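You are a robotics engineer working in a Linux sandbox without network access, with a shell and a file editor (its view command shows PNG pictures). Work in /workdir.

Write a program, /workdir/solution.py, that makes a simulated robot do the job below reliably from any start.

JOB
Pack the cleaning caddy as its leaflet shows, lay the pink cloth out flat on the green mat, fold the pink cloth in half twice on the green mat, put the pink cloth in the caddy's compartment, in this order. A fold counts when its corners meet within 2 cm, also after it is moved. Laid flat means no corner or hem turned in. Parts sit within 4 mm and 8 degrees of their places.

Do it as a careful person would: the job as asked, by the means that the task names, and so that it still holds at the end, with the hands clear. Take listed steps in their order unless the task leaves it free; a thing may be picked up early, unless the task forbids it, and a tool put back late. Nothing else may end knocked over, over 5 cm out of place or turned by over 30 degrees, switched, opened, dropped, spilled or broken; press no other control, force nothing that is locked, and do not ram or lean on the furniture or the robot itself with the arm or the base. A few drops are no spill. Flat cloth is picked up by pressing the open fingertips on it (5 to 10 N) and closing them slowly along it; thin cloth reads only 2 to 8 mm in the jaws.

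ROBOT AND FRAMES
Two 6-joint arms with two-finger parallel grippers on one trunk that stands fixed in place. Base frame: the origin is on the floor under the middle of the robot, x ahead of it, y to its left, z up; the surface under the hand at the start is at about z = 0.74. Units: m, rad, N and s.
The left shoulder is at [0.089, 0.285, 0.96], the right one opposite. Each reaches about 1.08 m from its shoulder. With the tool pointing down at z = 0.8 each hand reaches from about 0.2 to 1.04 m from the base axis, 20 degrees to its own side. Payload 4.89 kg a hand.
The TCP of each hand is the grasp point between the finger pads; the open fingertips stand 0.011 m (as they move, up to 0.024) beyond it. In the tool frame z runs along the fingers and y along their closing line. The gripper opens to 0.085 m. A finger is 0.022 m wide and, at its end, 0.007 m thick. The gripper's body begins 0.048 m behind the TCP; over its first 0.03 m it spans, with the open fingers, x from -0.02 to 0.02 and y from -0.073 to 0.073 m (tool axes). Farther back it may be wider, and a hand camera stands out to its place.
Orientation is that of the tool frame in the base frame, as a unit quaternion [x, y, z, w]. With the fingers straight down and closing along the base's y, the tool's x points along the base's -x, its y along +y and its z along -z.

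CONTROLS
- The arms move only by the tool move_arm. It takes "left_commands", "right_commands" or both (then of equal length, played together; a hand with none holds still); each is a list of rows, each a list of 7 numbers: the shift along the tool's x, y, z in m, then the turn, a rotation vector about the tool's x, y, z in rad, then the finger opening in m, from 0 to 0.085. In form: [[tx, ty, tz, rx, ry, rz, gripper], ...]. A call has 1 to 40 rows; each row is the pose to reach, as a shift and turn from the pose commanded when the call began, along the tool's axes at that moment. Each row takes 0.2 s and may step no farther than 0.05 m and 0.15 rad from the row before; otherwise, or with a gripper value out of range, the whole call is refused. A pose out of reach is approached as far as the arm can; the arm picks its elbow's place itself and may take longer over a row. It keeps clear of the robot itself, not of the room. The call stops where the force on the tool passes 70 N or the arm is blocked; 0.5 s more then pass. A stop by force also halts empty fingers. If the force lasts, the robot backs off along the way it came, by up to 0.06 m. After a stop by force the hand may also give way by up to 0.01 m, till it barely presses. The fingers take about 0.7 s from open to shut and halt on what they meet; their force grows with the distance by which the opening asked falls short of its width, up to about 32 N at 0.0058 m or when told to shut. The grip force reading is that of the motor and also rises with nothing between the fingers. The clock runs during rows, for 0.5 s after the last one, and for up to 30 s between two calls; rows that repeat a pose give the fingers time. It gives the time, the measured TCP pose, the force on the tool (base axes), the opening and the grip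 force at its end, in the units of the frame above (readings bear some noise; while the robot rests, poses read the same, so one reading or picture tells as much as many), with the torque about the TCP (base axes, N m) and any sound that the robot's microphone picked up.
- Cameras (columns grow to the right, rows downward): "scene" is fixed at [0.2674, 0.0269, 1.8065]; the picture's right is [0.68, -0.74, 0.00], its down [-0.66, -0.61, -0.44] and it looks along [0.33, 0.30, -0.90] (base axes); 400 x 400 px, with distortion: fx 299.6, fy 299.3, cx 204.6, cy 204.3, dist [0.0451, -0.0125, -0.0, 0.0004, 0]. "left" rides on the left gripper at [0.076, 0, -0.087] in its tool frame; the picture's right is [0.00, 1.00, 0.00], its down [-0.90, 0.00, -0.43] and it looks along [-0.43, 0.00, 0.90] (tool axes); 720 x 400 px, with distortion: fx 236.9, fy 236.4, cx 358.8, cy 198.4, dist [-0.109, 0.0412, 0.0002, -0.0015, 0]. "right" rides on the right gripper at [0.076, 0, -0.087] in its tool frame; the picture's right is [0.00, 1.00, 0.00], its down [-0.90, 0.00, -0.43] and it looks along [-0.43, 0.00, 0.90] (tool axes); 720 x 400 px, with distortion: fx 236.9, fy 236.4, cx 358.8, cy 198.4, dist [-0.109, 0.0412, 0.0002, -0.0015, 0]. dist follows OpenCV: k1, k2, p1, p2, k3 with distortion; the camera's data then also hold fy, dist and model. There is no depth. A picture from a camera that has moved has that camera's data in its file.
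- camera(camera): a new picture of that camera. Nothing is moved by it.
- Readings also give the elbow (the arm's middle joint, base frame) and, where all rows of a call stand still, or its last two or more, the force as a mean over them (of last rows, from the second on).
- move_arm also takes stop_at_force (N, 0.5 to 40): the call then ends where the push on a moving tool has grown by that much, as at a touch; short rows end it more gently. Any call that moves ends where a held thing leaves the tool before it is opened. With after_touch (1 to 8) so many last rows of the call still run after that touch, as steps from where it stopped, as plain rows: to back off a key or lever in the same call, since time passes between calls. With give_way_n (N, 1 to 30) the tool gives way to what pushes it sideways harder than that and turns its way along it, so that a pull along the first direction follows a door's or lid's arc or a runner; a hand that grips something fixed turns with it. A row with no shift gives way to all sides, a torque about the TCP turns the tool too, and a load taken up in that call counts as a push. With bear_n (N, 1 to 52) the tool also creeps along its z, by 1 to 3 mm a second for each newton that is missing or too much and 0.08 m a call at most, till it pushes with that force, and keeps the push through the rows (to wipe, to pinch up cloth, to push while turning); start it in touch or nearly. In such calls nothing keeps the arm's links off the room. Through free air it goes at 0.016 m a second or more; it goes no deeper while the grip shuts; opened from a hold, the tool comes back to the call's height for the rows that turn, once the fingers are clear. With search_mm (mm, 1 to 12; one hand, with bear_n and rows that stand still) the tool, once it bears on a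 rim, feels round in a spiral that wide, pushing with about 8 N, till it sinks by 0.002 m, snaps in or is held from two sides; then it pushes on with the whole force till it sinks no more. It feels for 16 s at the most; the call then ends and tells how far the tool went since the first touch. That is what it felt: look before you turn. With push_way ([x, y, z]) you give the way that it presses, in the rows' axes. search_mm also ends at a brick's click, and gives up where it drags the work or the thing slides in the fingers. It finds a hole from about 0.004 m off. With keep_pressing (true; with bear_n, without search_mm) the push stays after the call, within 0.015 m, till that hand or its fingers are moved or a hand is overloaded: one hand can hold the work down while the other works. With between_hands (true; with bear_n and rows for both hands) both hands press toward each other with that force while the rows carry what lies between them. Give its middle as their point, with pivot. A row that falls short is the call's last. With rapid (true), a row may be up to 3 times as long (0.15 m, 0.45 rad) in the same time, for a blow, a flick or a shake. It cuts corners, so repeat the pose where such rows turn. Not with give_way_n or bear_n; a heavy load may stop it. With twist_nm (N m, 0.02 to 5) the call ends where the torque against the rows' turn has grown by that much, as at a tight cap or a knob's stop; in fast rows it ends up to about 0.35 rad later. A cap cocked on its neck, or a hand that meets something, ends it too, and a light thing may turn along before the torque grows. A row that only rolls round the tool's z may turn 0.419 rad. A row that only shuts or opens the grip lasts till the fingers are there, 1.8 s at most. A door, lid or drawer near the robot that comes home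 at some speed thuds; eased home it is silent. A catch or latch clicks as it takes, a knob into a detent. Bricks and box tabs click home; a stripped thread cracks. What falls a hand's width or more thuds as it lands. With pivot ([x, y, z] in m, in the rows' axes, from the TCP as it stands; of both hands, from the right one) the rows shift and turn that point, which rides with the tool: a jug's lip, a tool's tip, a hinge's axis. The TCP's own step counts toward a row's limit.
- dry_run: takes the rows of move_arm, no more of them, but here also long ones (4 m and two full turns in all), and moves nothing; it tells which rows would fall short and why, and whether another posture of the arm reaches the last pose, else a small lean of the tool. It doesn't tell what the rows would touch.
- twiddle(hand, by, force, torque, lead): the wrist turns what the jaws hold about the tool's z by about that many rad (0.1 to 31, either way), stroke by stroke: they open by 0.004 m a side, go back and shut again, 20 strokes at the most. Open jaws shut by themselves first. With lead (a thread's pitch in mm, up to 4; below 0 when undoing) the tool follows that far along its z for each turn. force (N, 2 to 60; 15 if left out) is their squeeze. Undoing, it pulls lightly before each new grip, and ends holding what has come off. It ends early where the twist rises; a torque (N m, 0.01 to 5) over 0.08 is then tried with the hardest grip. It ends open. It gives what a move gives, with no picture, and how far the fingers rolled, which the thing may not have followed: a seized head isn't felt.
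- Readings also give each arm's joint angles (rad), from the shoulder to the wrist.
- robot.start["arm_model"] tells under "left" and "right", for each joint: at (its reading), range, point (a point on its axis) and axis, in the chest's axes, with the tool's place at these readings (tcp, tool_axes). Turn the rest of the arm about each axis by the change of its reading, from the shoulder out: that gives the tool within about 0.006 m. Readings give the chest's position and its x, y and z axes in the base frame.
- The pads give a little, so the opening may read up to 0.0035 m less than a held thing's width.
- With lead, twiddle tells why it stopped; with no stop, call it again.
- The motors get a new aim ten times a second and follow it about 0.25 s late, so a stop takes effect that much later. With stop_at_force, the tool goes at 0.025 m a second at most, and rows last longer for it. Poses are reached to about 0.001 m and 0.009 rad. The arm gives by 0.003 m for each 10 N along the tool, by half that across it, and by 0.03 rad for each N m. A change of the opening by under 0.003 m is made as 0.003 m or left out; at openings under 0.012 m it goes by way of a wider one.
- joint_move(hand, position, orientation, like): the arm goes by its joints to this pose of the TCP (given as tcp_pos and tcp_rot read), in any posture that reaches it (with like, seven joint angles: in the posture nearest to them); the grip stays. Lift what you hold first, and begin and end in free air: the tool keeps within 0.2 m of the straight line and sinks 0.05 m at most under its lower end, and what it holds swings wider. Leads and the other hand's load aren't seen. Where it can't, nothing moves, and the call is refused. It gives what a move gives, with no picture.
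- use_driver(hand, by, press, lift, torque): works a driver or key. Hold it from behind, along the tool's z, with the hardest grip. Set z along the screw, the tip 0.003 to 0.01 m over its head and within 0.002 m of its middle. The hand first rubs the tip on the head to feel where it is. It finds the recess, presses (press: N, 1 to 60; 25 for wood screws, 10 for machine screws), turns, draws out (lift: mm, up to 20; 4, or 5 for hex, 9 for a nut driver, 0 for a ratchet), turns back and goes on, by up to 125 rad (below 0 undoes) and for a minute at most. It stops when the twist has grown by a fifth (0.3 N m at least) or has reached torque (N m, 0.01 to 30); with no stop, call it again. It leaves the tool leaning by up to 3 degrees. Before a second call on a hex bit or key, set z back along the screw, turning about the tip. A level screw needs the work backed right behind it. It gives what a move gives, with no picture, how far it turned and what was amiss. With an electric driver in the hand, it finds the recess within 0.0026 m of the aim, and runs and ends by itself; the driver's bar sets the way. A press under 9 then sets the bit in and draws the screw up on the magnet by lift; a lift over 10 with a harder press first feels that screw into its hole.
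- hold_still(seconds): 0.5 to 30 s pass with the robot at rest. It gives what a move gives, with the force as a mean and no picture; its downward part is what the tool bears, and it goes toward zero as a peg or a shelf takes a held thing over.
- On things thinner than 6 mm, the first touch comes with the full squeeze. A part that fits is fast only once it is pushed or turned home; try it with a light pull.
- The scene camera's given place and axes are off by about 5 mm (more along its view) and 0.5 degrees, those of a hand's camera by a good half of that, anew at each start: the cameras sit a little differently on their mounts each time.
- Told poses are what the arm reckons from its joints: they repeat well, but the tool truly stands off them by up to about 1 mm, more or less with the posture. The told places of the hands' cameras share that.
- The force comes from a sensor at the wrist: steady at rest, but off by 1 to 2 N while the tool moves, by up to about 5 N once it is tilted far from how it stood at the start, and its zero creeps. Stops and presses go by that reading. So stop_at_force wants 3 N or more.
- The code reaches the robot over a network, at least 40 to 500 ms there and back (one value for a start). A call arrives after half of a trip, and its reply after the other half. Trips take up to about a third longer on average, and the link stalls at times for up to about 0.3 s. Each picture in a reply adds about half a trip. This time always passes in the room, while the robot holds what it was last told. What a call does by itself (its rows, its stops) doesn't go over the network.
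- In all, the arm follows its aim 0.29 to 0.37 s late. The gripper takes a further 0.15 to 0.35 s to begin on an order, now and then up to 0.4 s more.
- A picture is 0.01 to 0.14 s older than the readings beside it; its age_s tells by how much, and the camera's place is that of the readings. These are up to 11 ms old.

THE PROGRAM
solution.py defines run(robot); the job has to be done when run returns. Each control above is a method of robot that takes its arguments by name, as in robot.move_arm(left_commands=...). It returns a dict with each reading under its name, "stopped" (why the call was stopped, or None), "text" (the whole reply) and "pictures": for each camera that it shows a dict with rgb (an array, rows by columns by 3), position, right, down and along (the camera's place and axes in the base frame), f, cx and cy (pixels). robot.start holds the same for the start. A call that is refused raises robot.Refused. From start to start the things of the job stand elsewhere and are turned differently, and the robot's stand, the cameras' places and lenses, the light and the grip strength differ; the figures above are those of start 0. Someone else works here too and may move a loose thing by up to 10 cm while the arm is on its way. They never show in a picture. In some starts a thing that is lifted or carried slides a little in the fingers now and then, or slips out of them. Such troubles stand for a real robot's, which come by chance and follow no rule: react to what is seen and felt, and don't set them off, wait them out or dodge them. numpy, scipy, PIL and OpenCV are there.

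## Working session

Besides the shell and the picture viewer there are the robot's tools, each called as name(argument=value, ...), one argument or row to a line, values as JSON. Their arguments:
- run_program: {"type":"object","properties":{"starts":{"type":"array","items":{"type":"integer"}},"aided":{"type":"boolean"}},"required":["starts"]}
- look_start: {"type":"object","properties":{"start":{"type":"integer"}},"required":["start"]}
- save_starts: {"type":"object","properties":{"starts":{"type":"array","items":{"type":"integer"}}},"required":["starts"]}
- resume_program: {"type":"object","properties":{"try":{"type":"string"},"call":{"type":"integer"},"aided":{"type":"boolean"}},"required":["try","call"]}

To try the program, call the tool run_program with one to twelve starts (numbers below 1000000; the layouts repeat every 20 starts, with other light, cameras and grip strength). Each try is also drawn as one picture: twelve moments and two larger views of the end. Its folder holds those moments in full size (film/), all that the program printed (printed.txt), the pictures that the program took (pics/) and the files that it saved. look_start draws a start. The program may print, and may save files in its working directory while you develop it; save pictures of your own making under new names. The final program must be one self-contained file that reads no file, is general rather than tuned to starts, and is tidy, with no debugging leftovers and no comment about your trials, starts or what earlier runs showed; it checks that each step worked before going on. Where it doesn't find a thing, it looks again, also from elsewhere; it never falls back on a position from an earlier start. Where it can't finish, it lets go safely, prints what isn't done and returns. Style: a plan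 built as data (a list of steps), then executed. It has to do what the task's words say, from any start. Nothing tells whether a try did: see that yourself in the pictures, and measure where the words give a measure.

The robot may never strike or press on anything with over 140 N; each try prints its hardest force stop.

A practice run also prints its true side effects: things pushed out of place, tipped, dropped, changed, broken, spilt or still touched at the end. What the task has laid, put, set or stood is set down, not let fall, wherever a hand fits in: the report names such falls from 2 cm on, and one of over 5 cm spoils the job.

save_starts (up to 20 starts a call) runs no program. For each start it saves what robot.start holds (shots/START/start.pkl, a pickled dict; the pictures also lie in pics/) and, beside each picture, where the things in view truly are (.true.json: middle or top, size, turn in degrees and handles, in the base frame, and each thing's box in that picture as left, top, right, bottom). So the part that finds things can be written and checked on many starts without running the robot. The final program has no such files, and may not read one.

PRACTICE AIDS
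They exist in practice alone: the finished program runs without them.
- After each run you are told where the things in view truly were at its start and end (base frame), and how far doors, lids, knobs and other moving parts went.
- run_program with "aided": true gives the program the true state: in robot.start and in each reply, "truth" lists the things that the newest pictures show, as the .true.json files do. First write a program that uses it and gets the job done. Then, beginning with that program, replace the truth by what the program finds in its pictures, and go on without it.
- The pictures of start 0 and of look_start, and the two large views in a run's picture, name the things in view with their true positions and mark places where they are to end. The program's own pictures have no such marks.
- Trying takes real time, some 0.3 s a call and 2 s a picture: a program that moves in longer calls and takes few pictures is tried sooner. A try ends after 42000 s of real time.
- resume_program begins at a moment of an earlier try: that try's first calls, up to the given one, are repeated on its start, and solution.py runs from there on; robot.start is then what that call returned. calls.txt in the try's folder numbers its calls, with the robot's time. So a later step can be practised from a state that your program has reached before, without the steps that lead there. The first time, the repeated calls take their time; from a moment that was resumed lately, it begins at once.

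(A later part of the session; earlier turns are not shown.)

View /workdir/my/a.png

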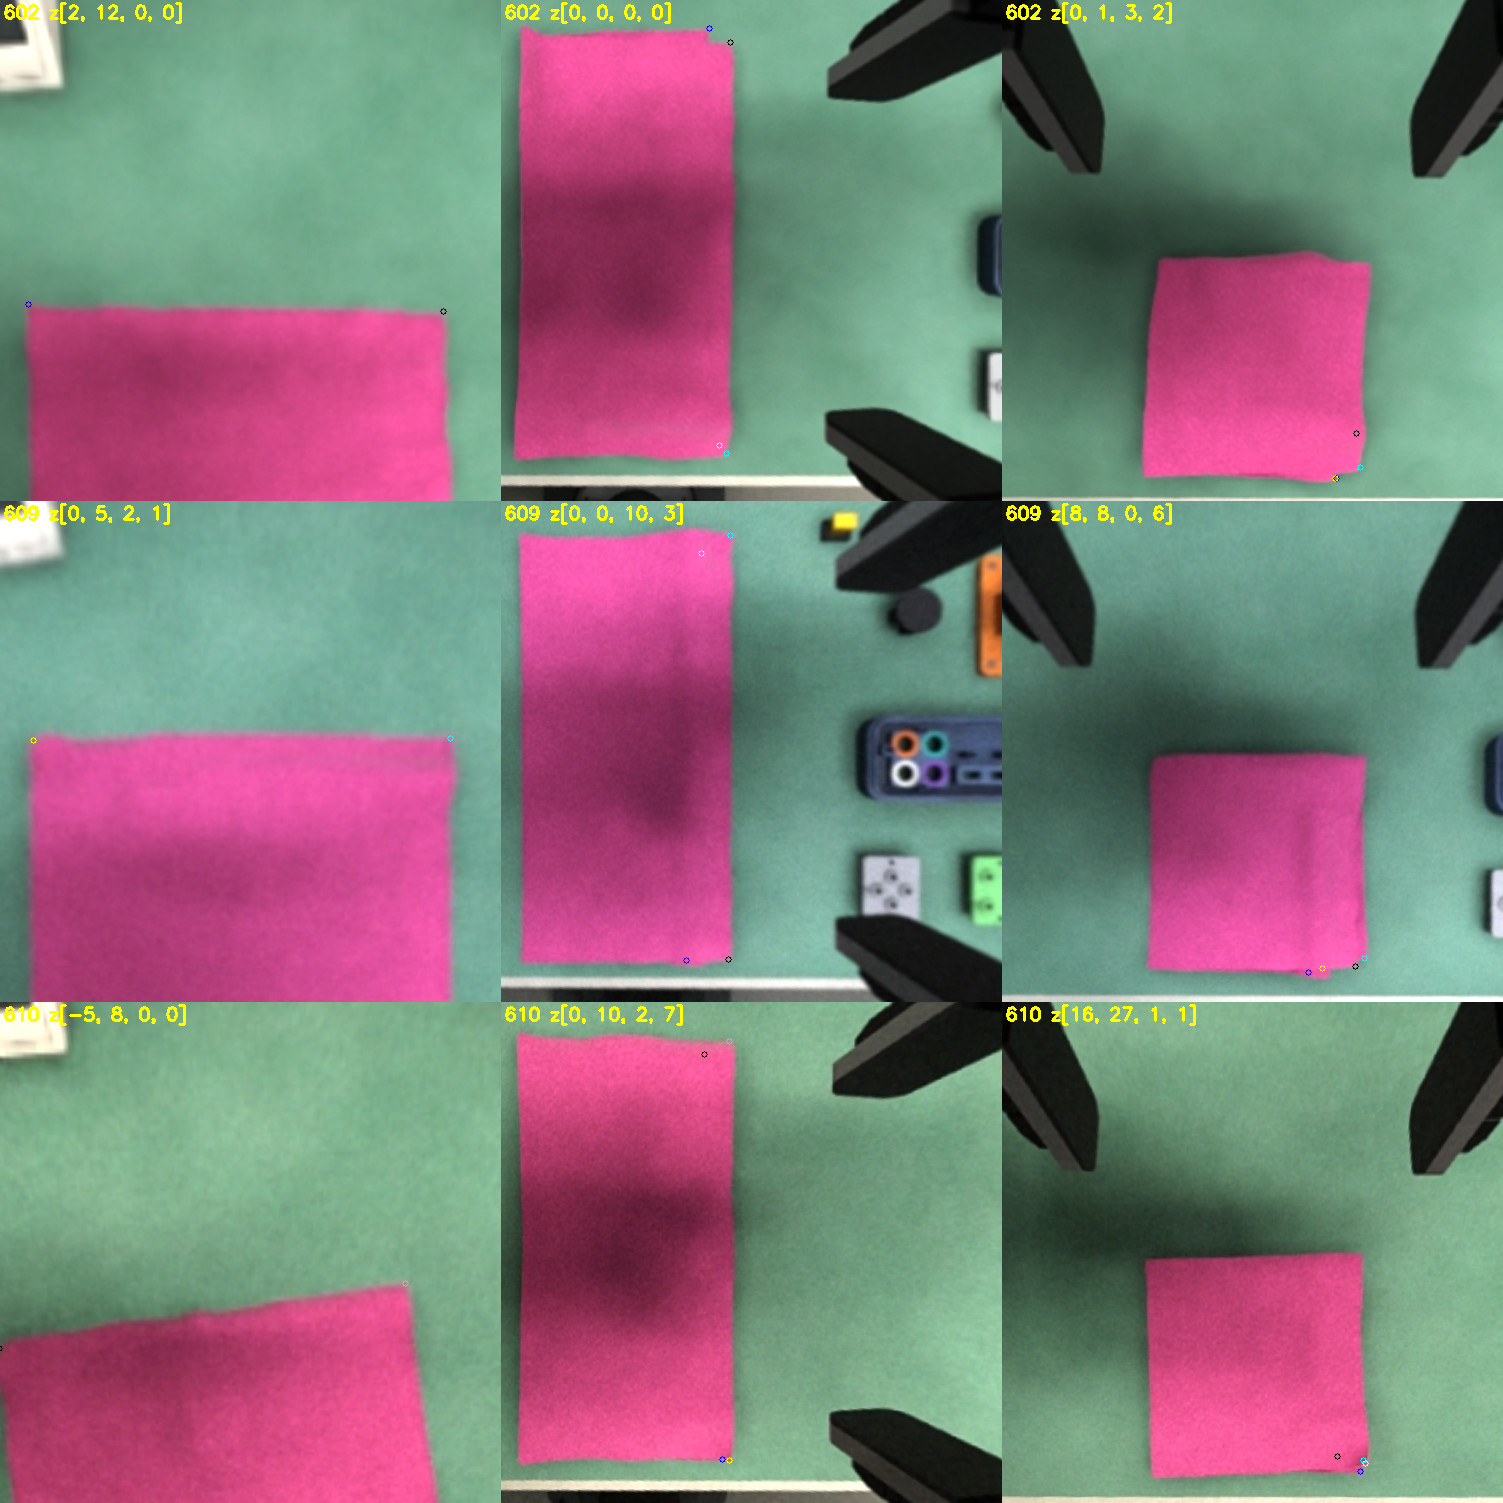

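```bash
cd /workdir; sed -n '/== pack the grease pot/,$p' runs/049_start615/log.txt | grep -vE "pic left$" | sed -E 's/ \([0-9]+s\)//; s/stopped in row/row/; s/the commanded pose is now the measured one//' | cut -c1-200 | awk 'NR<=400' | grep -vE "^#[0-9]+ t=[0-9.]+ l\[[^]]*\] F\[-?[0-2]\.[0-9], -?[0-2]\.[0-9], -?[0-2]\.[0-9]\] w0.0852 *$" | head -150
```

```text
== pack the grease pot
#91 t=161.8 l[0.5915, 0.2692, 0.9176] F[-0.4, 1.3, -0.1] w0.0576 
#92 t=164.6 l[0.5523, 0.2341, 0.8401] F[-0.6, 0.1, -0.5] w0.0576 
#94 t=165.9 l[0.5528, 0.2348, 0.8252] F[-0.7, -0.2, -0.9] w0.0576 
#95 t=167.8 l[0.5532, 0.2346, 0.7966] F[-0.8, -0.5, -0.6] w0.0576 stop_at_force=8 
   between 0.97
#97 t=169.5 l[0.5531, 0.2344, 0.7967] F[-1.0, 0.0, 1.9] w0.0432 
#98 t=170.6 l[0.5537, 0.2334, 0.8458] F[-0.8, -0.3, -1.3] w0.0432 
#100 t=172.2 l[0.5633, 0.2655, 0.9374] F[-0.8, -0.9, -0.8] w0.0364 STOP row 4 (left hand): the held thing left the tool;  heard: thud
TROUBLE row 4 (left hand): the held thing left the tool; 
#101 t=173.5 l[0.5636, 0.2659, 0.9377] F[-0.7, 0.1, -1.0] w0.0484 
#102 t=174.4 l[0.5636, 0.266, 0.949] F[-0.6, -0.4, -1.4] w0.0484 
== pack the grease pot
#104 t=180.7 l[0.5543, 0.3002, 1.0999] F[-0.4, -0.4, -0.2] w0.0853 
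#106 t=182.3 l[0.554, 0.2998, 1.1] F[-0.1, -0.3, -0.2] w0.0853 
#108 t=184.8 l[0.5036, 0.2378, 0.9002] F[-0.3, 0.1, 0.3] w0.0853 
#110 t=186.3 l[0.4849, 0.1277, 0.9005] F[-0.1, 0.1, -0.1] w0.0853 
#112 t=188.0 l[0.4053, 0.2389, 0.9005] F[-0.2, -1.2, -0.5] w0.0853 
   fits [3951, 3943, 3941, 2292, 5189, 5191]
   agreements [0.77, 0.83, 0.87]
   FALLEN grease pot ([0.4889, 0.2374, 0.7611], [-1.0, 0.07, 0.0]) true {'centre': [0.487, 0.238, 0.762], 'size': [0.044, 0.044, 0.05], 'yaw': -137.0, 'tilt': 89, 'foot_top_z': [0.739, 0.784]}
#115 t=202.6 l[0.4591, 0.2387, 0.8124] F[-0.4, -1.2, -0.6] w0.0584 
   RETRIEVE direct
#116 t=203.5 l[0.4599, 0.2404, 0.7973] F[-0.2, -1.2, -0.6] w0.0584 
#117 t=205.6 l[0.4597, 0.239, 0.7654] F[-0.4, -1.3, -1.0] w0.0584 stop_at_force=8 
   between 0.92
#119 t=207.8 l[0.4595, 0.239, 0.7656] F[-0.4, -1.2, -0.9] w0.0432 
#120 t=208.9 l[0.4587, 0.2397, 0.8153] F[-0.4, -1.1, -1.6] w0.0432 
#122 t=212.7 l[0.5428, 0.3622, 0.9344] F[-0.5, 0.2, 0.4] w0.0369 STOP row 15 (left hand): the held thing left the tool;  heard: thud
TROUBLE row 15 (left hand): the held thing left the tool; 
#123 t=214.0 l[0.5427, 0.3624, 0.9341] F[-0.6, 0.3, 0.3] w0.0488 
#124 t=214.9 l[0.5425, 0.3623, 0.95] F[-0.7, 0.4, -0.2] w0.0488 
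== pack the grease pot
#125 t=218.4 l[0.5539, 0.2997, 1.1] F[-0.4, -0.1, -0.1] w0.0853 
#127 t=220.1 l[0.5543, 0.2999, 1.0999] F[-0.6, -0.3, 0.0] w0.0853 
#129 t=222.5 l[0.5757, 0.0995, 1.0811] F[-0.4, -0.1, 0.0] w0.0853 
#131 t=226.3 l[0.6536, 0.2804, 1.0597] F[-0.3, 0.5, 0.1] w0.0853 
#133 t=230.6 l[0.563, 0.198, 0.9002] F[-0.5, -0.4, 0.4] w0.0853 
#135 t=232.3 l[0.5422, 0.0881, 0.8998] F[-0.1, -0.3, 0.3] w0.0853 
#137 t=234.1 l[0.4625, 0.1996, 0.9002] F[-0.4, -1.1, -0.4] w0.0853 
   fits [619, 617, 618, 2073, 2075, 2073]
   agreements [0.6, 0.66]
   FALLEN grease pot ([0.5326, 0.1815, 0.7655], [0.05, 0.02, -1.0]) true {'centre': [0.531, 0.181, 0.765], 'size': [0.044, 0.044, 0.05], 'yaw': 63.0, 'tilt': 180, 'foot_top_z': [0.74, 0.79]}
#140 t=250.3 l[0.5313, 0.1782, 0.8408] F[-0.4, 0.3, -0.2] w0.0584 
   RETRIEVE relay
#141 t=251.2 l[0.5304, 0.1781, 0.8273] F[-0.7, 0.4, -0.6] w0.0584 
#142 t=254.1 l[0.5311, 0.1783, 0.7758] F[-0.8, 0.3, -0.6] w0.0584 stop_at_force=8 
   between 0.73
#144 t=255.9 l[0.531, 0.1783, 0.776] F[-0.4, 0.2, -0.6] w0.0416 
#145 t=257.2 l[0.5307, 0.1785, 0.8258] F[-0.7, 0.7, -1.3] w0.0416 
#147 t=263.4 l[0.7205, 0.3143, 0.8208] F[-0.3, 2.3, 1.5] w0.0416 
#148 t=266.2 l[0.7199, 0.3151, 0.7784] F[-0.7, 2.3, 1.3] w0.0416 stop_at_force=4 STOP row 11 (left hand): the force on the tool changed by as much as was asked; the commanded pose now lies on the row'
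#149 t=267.5 l[0.7199, 0.315, 0.7786] F[-0.6, 2.2, 1.5] w0.0584 
#150 t=268.8 l[0.7196, 0.3149, 0.8503] F[-0.3, 1.9, 1.9] w0.0584 
#152 t=272.7 l[0.5545, 0.2996, 1.1001] F[-0.1, -0.3, -0.4] w0.0853 
#154 t=274.5 l[0.554, 0.3001, 1.1001] F[0.0, -0.5, -0.3] w0.0853 
#156 t=277.4 l[0.7198, 0.3281, 0.8997] F[-0.3, -0.2, 0.2] w0.0853 
#158 t=279.1 l[0.7008, 0.2176, 0.9004] F[0.0, -0.3, 0.1] w0.0853 
#160 t=280.9 l[0.62, 0.3283, 0.9011] F[0.0, -0.9, -0.4] w0.0853 
   fits [4772, 5546, 3225, 2857, 4509, 4509]
   agreements [0.8, 0.78, 0.87]
   FALLEN grease pot ([0.7006, 0.3267, 0.767], [-0.73, 0.69, 0.0]) true {'centre': [0.699, 0.328, 0.767], 'size': [0.044, 0.044, 0.05], 'yaw': 108.0, 'tilt': 89, 'foot_top_z': [0.744, 0.789]}
#162 t=297.7 l[0.7021, 0.3264, 0.8275] F[0.4, 1.1, 0.9] w0.0584 
   RETRIEVE relay
#163 t=298.6 l[0.7019, 0.3261, 0.8136] F[-0.2, 0.6, 0.9] w0.0584 
#164 t=301.1 l[0.7015, 0.3244, 0.7712] F[0.0, 1.0, 0.9] w0.0584 stop_at_force=8 
   between 0.83
#166 t=302.9 l[0.7014, 0.3246, 0.7712] F[-0.2, 1.0, 1.0] w0.0416 
#167 t=304.0 l[0.7015, 0.3263, 0.8207] F[-0.3, 0.8, 0.0] w0.0416 
#168 t=306.9 l[0.7134, 0.3237, 0.8216] F[0.0, 0.0, 0.8] w0.0416 
#169 t=310.0 l[0.7129, 0.3235, 0.7712] F[-0.1, 0.2, 2.1] w0.0416 stop_at_force=4 STOP row 11 (left hand): the force on the tool changed by as much as was asked; the commanded pose now lies on the row'
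#170 t=311.5 l[0.7129, 0.3235, 0.7712] F[0.2, 0.1, 1.2] w0.0584 
#171 t=313.0 l[0.7129, 0.3237, 0.8517] F[0.2, 0.1, 0.8] w0.0584 
#172 t=316.8 l[0.5553, 0.2999, 1.1001] F[-0.1, -0.2, -0.2] w0.0853 
#174 t=318.5 l[0.5541, 0.3, 1.1001] F[-0.2, -0.3, 0.2] w0.0853 
#176 t=321.4 l[0.7327, 0.3185, 0.9012] F[-0.2, -0.5, 0.5] w0.0853 
#178 t=323.1 l[0.7118, 0.2068, 0.8992] F[-0.2, -0.1, 0.4] w0.0853 
#180 t=325.1 l[0.6313, 0.3173, 0.9006] F[-0.3, -0.6, -0.6] w0.0853 
   fits [4836, 4848, 4104, 2594, 3322, 6111]
   agreements [0.8, 0.85, 0.86]
   FALLEN grease pot ([0.7125, 0.3188, 0.7682], [-0.73, -0.68, 0.0]) true {'centre': [0.712, 0.319, 0.767], 'size': [0.044, 0.044, 0.05], 'yaw': 142.0, 'tilt': 89, 'foot_top_z': [0.742, 0.791]}
#183 t=338.4 l[0.6911, 0.2985, 0.8194] F[-0.2, -0.3, -0.6] w0.0584 
   RETRIEVE direct
#184 t=339.4 l[0.6912, 0.2983, 0.805] F[-0.7, -0.5, -0.6] w0.0584 
#185 t=341.4 l[0.6903, 0.299, 0.773] F[-0.6, -0.5, -0.3] w0.0584 stop_at_force=8 
   between 0.93
#187 t=343.8 l[0.6902, 0.2988, 0.773] F[-0.4, -0.3, -0.4] w0.0432 
#188 t=344.9 l[0.6908, 0.2987, 0.8226] F[-0.4, -0.4, -1.1] w0.0432 
#190 t=351.8 l[0.6499, 0.4772, 0.9353] F[-0.4, 0.8, -0.4] w0.0432 
#191 t=353.5 l[0.6428, 0.5101, 0.9361] F[-0.4, 0.2, -1.1] w0.0432 
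#194 t=360.1 l[0.6811, 0.3847, 0.9991] F[-0.3, 0.1, -0.3] w0.0432 
#197 t=366.7 l[0.6424, 0.5113, 0.9345] F[-0.8, 0.5, -1.0] w0.0432 
#198 t=368.7 l[0.6433, 0.5103, 0.8327] F[-0.7, 0.0, -0.6] w0.0432 
#199 t=370.5 l[0.6429, 0.51, 0.8207] F[-0.4, 0.2, -1.3] w0.0432 stop_at_force=8 STOP row 6 (left hand): the force on the tool changed by as much as was asked; the commanded pose now lies on the row's 
#200 t=371.8 l[0.6426, 0.5099, 0.8206] F[-1.1, 0.7, 6.2] w0.0432 
#201 t=372.7 l[0.6428, 0.5125, 0.8295] F[-0.5, 0.4, -1.4] w0.0432 
#202 t=374.4 l[0.643, 0.5121, 0.8207] F[-0.3, -0.6, -0.1] w0.0432 stop_at_force=8 STOP row 5 (left hand): the force on the tool changed by as much as was asked; the commanded pose now lies on the row'
#203 t=375.6 l[0.6426, 0.5117, 0.8205] F[0.9, -2.5, 6.5] w0.0432 
#204 t=376.6 l[0.6426, 0.5119, 0.8292] F[-1.0, 0.7, -1.3] w0.0432 
#205 t=378.2 l[0.6427, 0.5112, 0.8202] F[-0.6, -1.1, 1.3] w0.0432 stop_at_force=8 STOP row 5 (left hand): the force on the tool changed by as much as was asked; the commanded pose now lies on the row'
#206 t=379.5 l[0.6424, 0.5109, 0.82] F[-1.6, -0.5, 6.4] w0.0432 
#207 t=380.4 l[0.6428, 0.5101, 0.8292] F[-0.5, 0.2, -1.4] w0.0432 
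#208 t=391.5 l[0.6431, 0.5154, 0.8043] F[-0.2, 0.6, -2.1] M[-0.01, -0.08, -0.08] w0.0432 bear_n=12 search_mm=9 STOP row 3 (left hand): it sank and bears again, or is held from two sides; 
#209 t=392.8 l[0.643, 0.5154, 0.8042] F[-0.7, 0.7, 3.5] w0.0432 
#210 t=394.5 l[0.6431, 0.5154, 0.8042] F[-0.6, 0.2, -0.4] w0.0520 
#211 t=395.6 l[0.6431, 0.5152, 0.8491] F[-0.6, 0.2, -1.3] w0.0520 
   seated check grease pot 0.95 [ 5.5 10.2  0. ]
== pack the solder tube
#214 t=403.5 l[0.5708, 0.1598, 0.879] F[0.2, 0.1, -0.1] w0.0372 
#215 t=405.6 l[0.5509, 0.0646, 0.879] F[-0.2, 0.5, -0.5] w0.0372 
#217 t=406.8 l[0.5523, 0.0642, 0.8641] F[0.0, 0.0, -0.2] w0.0372 
#218 t=409.9 l[0.5516, 0.0649, 0.809] F[-0.4, 0.0, -0.1] w0.0372 stop_at_force=8 
   between 0.84
#220 t=412.1 l[0.5516, 0.0649, 0.8092] F[-0.3, 0.3, -0.3] w0.0224 
#221 t=413.2 l[0.5511, 0.0641, 0.8584] F[0.1, 0.0, -1.0] w0.0224 
#222 t=416.2 l[0.643, 0.4472, 0.9482] F[-0.6, -0.2, -0.1] w0.0156 STOP row 12 (left hand): the held thing left the tool;  heard: thud, thud
TROUBLE row 12 (left hand): the held thing left the tool; 
#223 t=417.6 l[0.6436, 0.4474, 0.9478] F[-0.4, -0.3, -0.5] w0.0276 
#224 t=418.5 l[0.6437, 0.4475, 0.95] F[-0.3, -0.4, -0.3] w0.0276 
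== pack the solder tube
#225 t=422.0 l[0.5534, 0.3002, 1.1003] F[-0.1, -0.4, 0.1] w0.0853 
#227 t=423.7 l[0.554, 0.3008, 1.1006] F[0.0, 0.0, 0.1] w0.0853 
#229 t=426.0 l[0.5737, 0.0997, 1.0796] F[0.0, 0.0, 0.0] w0.0853 
#231 t=429.0 l[0.7716, 0.2478, 0.9003] F[-0.2, 0.1, 0.6] w0.0853 
#233 t=430.7 l[0.7498, 0.1392, 0.9006] F[0.1, 0.3, 0.0] w0.0853 
#235 t=432.5 l[0.6697, 0.2497, 0.9] F[-0.2, -0.8, -0.5] w0.0853 
   fits [4379, 4381, 4381, 3553, 3681, 3681]
   agreements [0.88, 0.86, 0.85]
   FALLEN solder tube ([0.7599, 0.2589, 0.7586], [0.96, 0.29, 0.0]) true {'centre': [0.76, 0.26, 0.756], 'size': [0.023, 0.023, 0.086], 'yaw': -73.0, 'tilt': 90, 'foot_top_z': [0.743, 0.77]}
#238 t=445.9 l[0.7775, 0.264, 0.8625] F[0.6, 1.1, 2.7] w0.0372 
   RETRIEVE direct
#239 t=446.8 l[0.7769, 0.2637, 0.8462] F[0.4, 1.2, 2.2] w0.0372 
#240 t=450.5 l[0.7762, 0.264, 0.7755] F[0.3, 1.3, 2.3] w0.0372 stop_at_force=8 
   between 0.88
#242 t=452.6 l[0.7761, 0.2639, 0.7753] F[0.3, 1.0, 2.3] w0.0220 
#243 t=453.7 l[0.7761, 0.2637, 0.8246] F[0.5, 1.4, 1.5] w0.0220 
#245 t=455.6 l[0.7625, 0.2836, 0.9408] F[0.0, 0.4, 2.0] w0.0152 STOP row 5 (left hand): the held thing left the tool;  heard: thud
TROUBLE row 5 (left hand): the held thing left the tool; 
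#246 t=456.9 l[0.763, 0.2838, 0.9408] F[0.5, 0.8, 1.6] w0.0272 
#247 t=457.8 l[0.763, 0.2836, 0.9495] F[0.3, 1.0, 1.4] w0.0272 
== pack the solder tube
#249 t=460.7 l[0.5532, 0.2998, 1.1] F[0.1, -0.4, 0.0] w0.0853 
#251 t=462.6 l[0.554, 0.3003, 1.1001] F[-0.1, -0.6, 0.0] w0.0853 
#253 t=465.2 l[0.6405, 0.3469, 0.8995] F[-0.1, 0.0, 0.8] w0.0853 
#255 t=466.7 l[0.6225, 0.2359, 0.9005] F[0.3, 0.6, 0.2] w0.0853 
#257 t=468.4 l[0.5413, 0.3471, 0.9005] F[0.1, -0.6, -0.5] w0.0853 
   fits [4233, 4234, 3252, 3457, 3636, 3637]
   agreements [0.88, 0.86, 0.68]
   FALLEN solder tube ([0.6292, 0.3429, 0.7598], [0.21, 0.98, 0.0]) true {'centre': [0.63, 0.345, 0.756], 'size': [0.023, 0.023, 0.086], 'yaw': -12.0, 'tilt': 90, 'foot_top_z': [0.741, 0.771]}
   RETRIEVE rake
```

View /workdir/runs/049_start615/film.png

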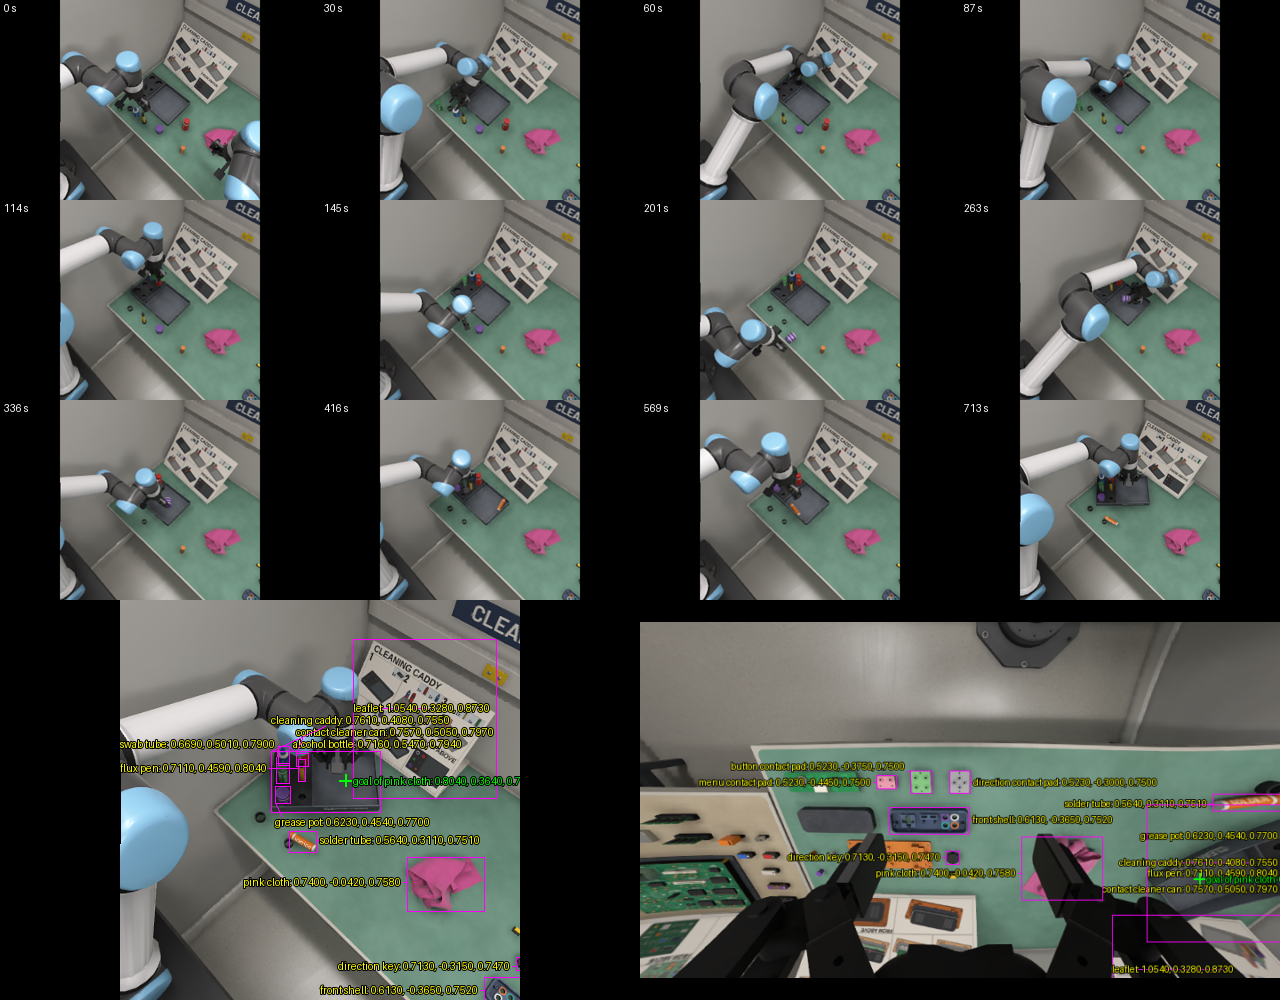

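```bash
cd /workdir; ls dev; wc -l dev/[a-k]_*.py; cat dev/j_fold.py
```

```text
a_core.py
b_room.py
base.py
brief.sh
c_sight.py
camlib.py
d_items.py
e1.py
e2.py
e3.py
e4.py
e5.py
e_common.py
ed.py
f1.py
f2.sh
f_bench.py
films.py
g_pack.py
h_outline.py
head.txt
i_cloth.py
i_cloth_v1.py
i_cloth_v2.py
j_fold.py
k_plan.py
landings.py
lint.py
mk.sh
mont.py
notes.py
off.py
r1.py
r10.py
r11.py
r12.py
r13.py
r2.py
r2b.py
r4.py
r5.py
r6.py
r7.py
r8.py
r9.py
short.sh
snaps.py
strip.py
sum.py
t1.py
t10.py
t11.py
t12.py
t13.py
t14.py
t15.py
t16.py
t17.py
t18.py
t19.py
t2.py
t20.py
t21.py
t22.py
t23.py
t24.py
t25.py
t26.py
t27.py
t28.py
t29.py
t3.py
t30.py
t31.py
t32.py
t33.py
t34.py
t35.py
t36.py
t37.py
t38.py
t4.py
t5.py
t6.py
t7.py
t8.py
t9.py
truth.py
v10
v11
v3
v4
v5
v6
v7
v8
v9
vec.py
w.sh
z_debug.py
zoom.py
zs.py
   297 dev/a_core.py
   101 dev/b_room.py
   134 dev/c_sight.py
   162 dev/d_items.py
    72 dev/e_common.py
   129 dev/f_bench.py
   259 dev/g_pack.py
    87 dev/h_outline.py
   531 dev/i_cloth.py
   292 dev/i_cloth_v1.py
   321 dev/i_cloth_v2.py
   140 dev/j_fold.py
    56 dev/k_plan.py
  2581 total


# ---------------------------------------------------------------- folding and stowing

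def framed(outline, toward):
    """The fitted corners, so ordered that the last two lie toward this direction, and how far the outline strays."""
    corners, stray = outline.frame()
    first = np.argmin((corners + np.roll(corners, -1, 0)) @ toward)
    return np.roll(corners, -first, 0), stray


def see_folded(bench, near, floor=MAT_Z, allowed=0.012):
    """Looks at the cloth from close by and checks that it has the shape that its folds so far should give it."""
    outline = bench.cloth = see_cloth(bench, near, 0.28, floor + 0.004 * bench.folds, -np.pi / 2 if bench.folds == 1 else 0.0)
    corners, stray = framed(outline, heading(0))
    sides = np.linalg.norm(corners - np.roll(corners, -1, 0), axis=1)
    log('   folded? sides', sides.round(4), 'stray %.4f' % stray)
    if max(stray, np.abs(sides - 1.01 * CLOTH / np.array([2, bench.folds] * 2)).max()) > allowed:
        raise Rumpled('the fold is not neat')


def plan_drape(bench, end):
    """How both hands can pinch a middle line of the cloth, lift it and lay it down leftward, with the fold at `end`.

    The half that comes to lie on top is taken a little short, since the laying lets it overhang.
    """
    rig, plans, way = bench.rig, [], heading(np.pi / 2)
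    stations = (0.2, 0.17, 0), (0.18, 0.132, 0), (0.12, 0.095, 0), (0.04, 0.017, 0.5), (0, 0.014, 0.5)
    corners, _ = framed(bench.cloth, heading(0))
    edges = (corners + np.roll(corners, -1, 0)) / 2
    for (left, right), flips in itertools.product((edges[[3, 1]], edges[[2, 0]]), itertools.product((0, np.pi), repeat=2)):
        across, half = unit(left - right), np.linalg.norm(left - right) / 2 - 0.018
        middle = (left + right) / 2 + 0.0025 * heading(angle_of(across) - np.pi / 2)
        spots = {hand: Spot(middle + half * SIDE[hand] * across, SIDE[hand] * across, flip, 0.04) for hand, flip in zip(HANDS, flips)}
        swing, ways = -angle_of(across), {}
        if not all(wrist_allows(hand, spot.yaw, spot.yaw + swing) for hand, spot in spots.items()):
            continue
        for hand, spot in spots.items():
            ways[hand] = [tip_pose(rig, hand, at(middle + share * (end - stations[0][0] * way - middle)
                                                 + half * SIDE[hand] * heading((share - 1) * swing), MAT_Z + 0.17),
                                   down(spot.yaw + share * swing)) for share in np.linspace(0, 1, 2 + int(abs(swing) / 0.28))[:-1]]
            ways[hand] += laying_way(rig, hand, end + [half * SIDE[hand], 0], way, down(spot.yaw + swing), stations)
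        gap = leeway(bench, {hand: approach + ways[hand] for hand, approach in pinch_ways(bench, spots).items()})
        if gap > -0.01:
            plans.append((min(gap, 0.005) - 0.001 * (abs(swing) + sum(abs(spot.yaw) for spot in spots.values())), spots, ways))
    log('   drapes', [(round(float(plan[0]), 4), len(plan[2]['left'])) for plan in plans])
    if not plans:
        raise Rumpled('the middle of the cloth is out of reach')
    return max(plans, key=lambda plan: plan[0])[1:]


def fold_once(bench):
    """Lifts the cloth by its middle line, so that its halves hang together, and lays them down with the fold on the left."""
    rig, zone = bench.rig, bench.zone
    end = np.array([zone.front + 0.16, np.clip(0.08, zone.right + 0.2, zone.left - 0.12)])
    spots, ways = plan_drape(bench, end)
    bench.folds = 1
    pinch(bench, spots)
    show(bench, 'pinched')
    carry(rig, {hand: ways[hand][:-4] for hand in HANDS}, step=0.03, rest=4)
    show(bench, 'hang')
    carry(rig, {hand: ways[hand][-4:] for hand in HANDS}, step=0.025, rest=1)
    show(bench, 'laid')
    let_go(rig, HANDS, 0.025)
    see_folded(bench, end - [0, 0.065])


def pat_corners(bench):
    """Presses down the corners of the twice folded cloth, which may be curled up; the fingers come over them from inside."""
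    rig, corner = bench.rig, framed(bench.cloth, heading(0))[0][1]
    out = unit(corner - bench.cloth.middle)
    hand, way = best_hand(bench, out, [(corner - back * out, rise, 0.014) for back, rise in ((0.045, 0.1), (0.045, 0.014), (0.02, 0.014))])
    if hand:
        part_hands(bench, {hand: way[:2], OTHER[hand]: [aside(bench, OTHER[hand])] * 2})
        rig.follow({hand: way[2:]}, step=0.01)
        rig.follow({hand: way[2:]}, rest=12, bear_n=7)
        show(bench, 'worked')
        lift_off(rig, [hand])


def fold_again(bench):
    """Lifts the strip by its middle and draws the hanging halves up over the bench's front edge, which combs them together.

    On the open side the fingers lean onto the edge, so that the lower ply comes along. The fold is set a little askew,
    against the way in which the plies shift when they are laid and stowed.
    """
    rig, way, ways = bench.rig, heading(0), {}
    corners, _ = framed(bench.cloth, way)
    closed, opened = (corners[0] + corners[3]) / 2 + 0.003 * way, (corners[1] + corners[2]) / 2
    across = unit(closed - opened)
    spots = {'left': Spot(closed - 0.014 * across, across, np.pi, 0.045), 'right': Spot(opened + 0.015 * across, -across, np.pi, 0.045, 0.25)}
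    half, middle = np.linalg.norm(spots['left'].xy - spots['right'].xy) / 2 - 0.001, (spots['left'].xy + spots['right'].xy) / 2
    end, square = np.array([bench.zone.front + 0.15, middle[1]]), Rot.from_euler('z', np.pi / 2 - angle_of(across))
    stations = (0.2, 0.17, 0), (0.2, 0.07, 0.7), (0.1, 0.035, 0.7), (0, 0.016, 0.7)
    for hand, spot in spots.items():
        ways[hand] = [tip_pose(rig, hand, at(middle + [0, SIDE[hand] * half], MAT_Z + 0.17), square * spot.turn)]
        ways[hand] += laying_way(rig, hand, end + [0, SIDE[hand] * half], way, square * spot.turn, stations)
    approach = pinch_ways(bench, spots)
    gap = leeway(bench, {hand: approach[hand] + ways[hand] for hand in HANDS}, transit=False)
    log('   drapes', gap)
    if gap < -0.01:
        raise Rumpled('the middle of the strip is out of reach')
    bench.folds = 2
    part_hands(bench, {hand: approach[hand][:1] for hand in HANDS})
    pinch(bench, spots, 12)
    show(bench, 'pinched')
    carry(rig, {hand: ways[hand][:1] for hand in HANDS}, step=0.025)
    show(bench, 'lifted')
    carry(rig, {hand: ways[hand][1:3] for hand in HANDS}, step=0.03, rest=2)
    show(bench, 'hang')
    carry(rig, {hand: ways[hand][3:] for hand in HANDS}, step=0.025, rest=1)
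    show(bench, 'laid')
    let_go(rig, HANDS, 0.025)
    see_folded(bench, end - 0.06 * way)
    pat_corners(bench)


def stow(bench):
    """Pinches the folded cloth by its closed corner and draws it over the rim into the compartment, corner to corner."""
    rig = bench.rig
    bench.find_caddy()
    see_folded(bench, bench.cloth.middle)
    caddy, corners = bench.caddy, bench.cloth.corners()
    corner = corners[np.argmax(corners @ heading(np.pi / 4))]
    out = unit(corner - bench.cloth.middle)
    spot = Spot(corner - 0.02 * out, out, 0, 0.05)
    middle, way = caddy.place(Caddy.COMPARTMENT), heading(caddy.yaw + np.pi / 4)
    gate = caddy.place(Caddy.COMPARTMENT + [-0.065, -0.075])
    stations = ((spot.xy + 0.015 * unit(gate - spot.xy), 0.055, spot.yaw), (gate, 0.06, (angle_of(gate - spot.xy) + spot.yaw) / 2),
                (middle + 0.02 * way, 0.045, angle_of(way)), (middle + 0.085 * way - 0.008 * heading(caddy.yaw), 0.018, angle_of(way)))
    pinch(bench, {'left': spot})
    show(bench, 'pinched')
    for xy, rise, yaw in stations:
        carry(rig, {'left': [tip_pose(rig, 'left', at(xy, MAT_Z + rise), down(yaw))]}, step=0.015)
        show(bench, 'drawn')
    let_go(rig, ['left'], 0.03)
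    see_folded(bench, middle, Caddy.FLOOR_Z, 0.025)
    log('   in caddy', np.abs(caddy.own(bench.cloth.line) - Caddy.COMPARTMENT).max(0), bench.cloth.middle - middle)
    if np.abs(caddy.own(bench.cloth.line) - Caddy.COMPARTMENT).max() > Caddy.COMPARTMENT_HALF + 0.003:
        raise Rumpled('the cloth is not inside the compartment')
```

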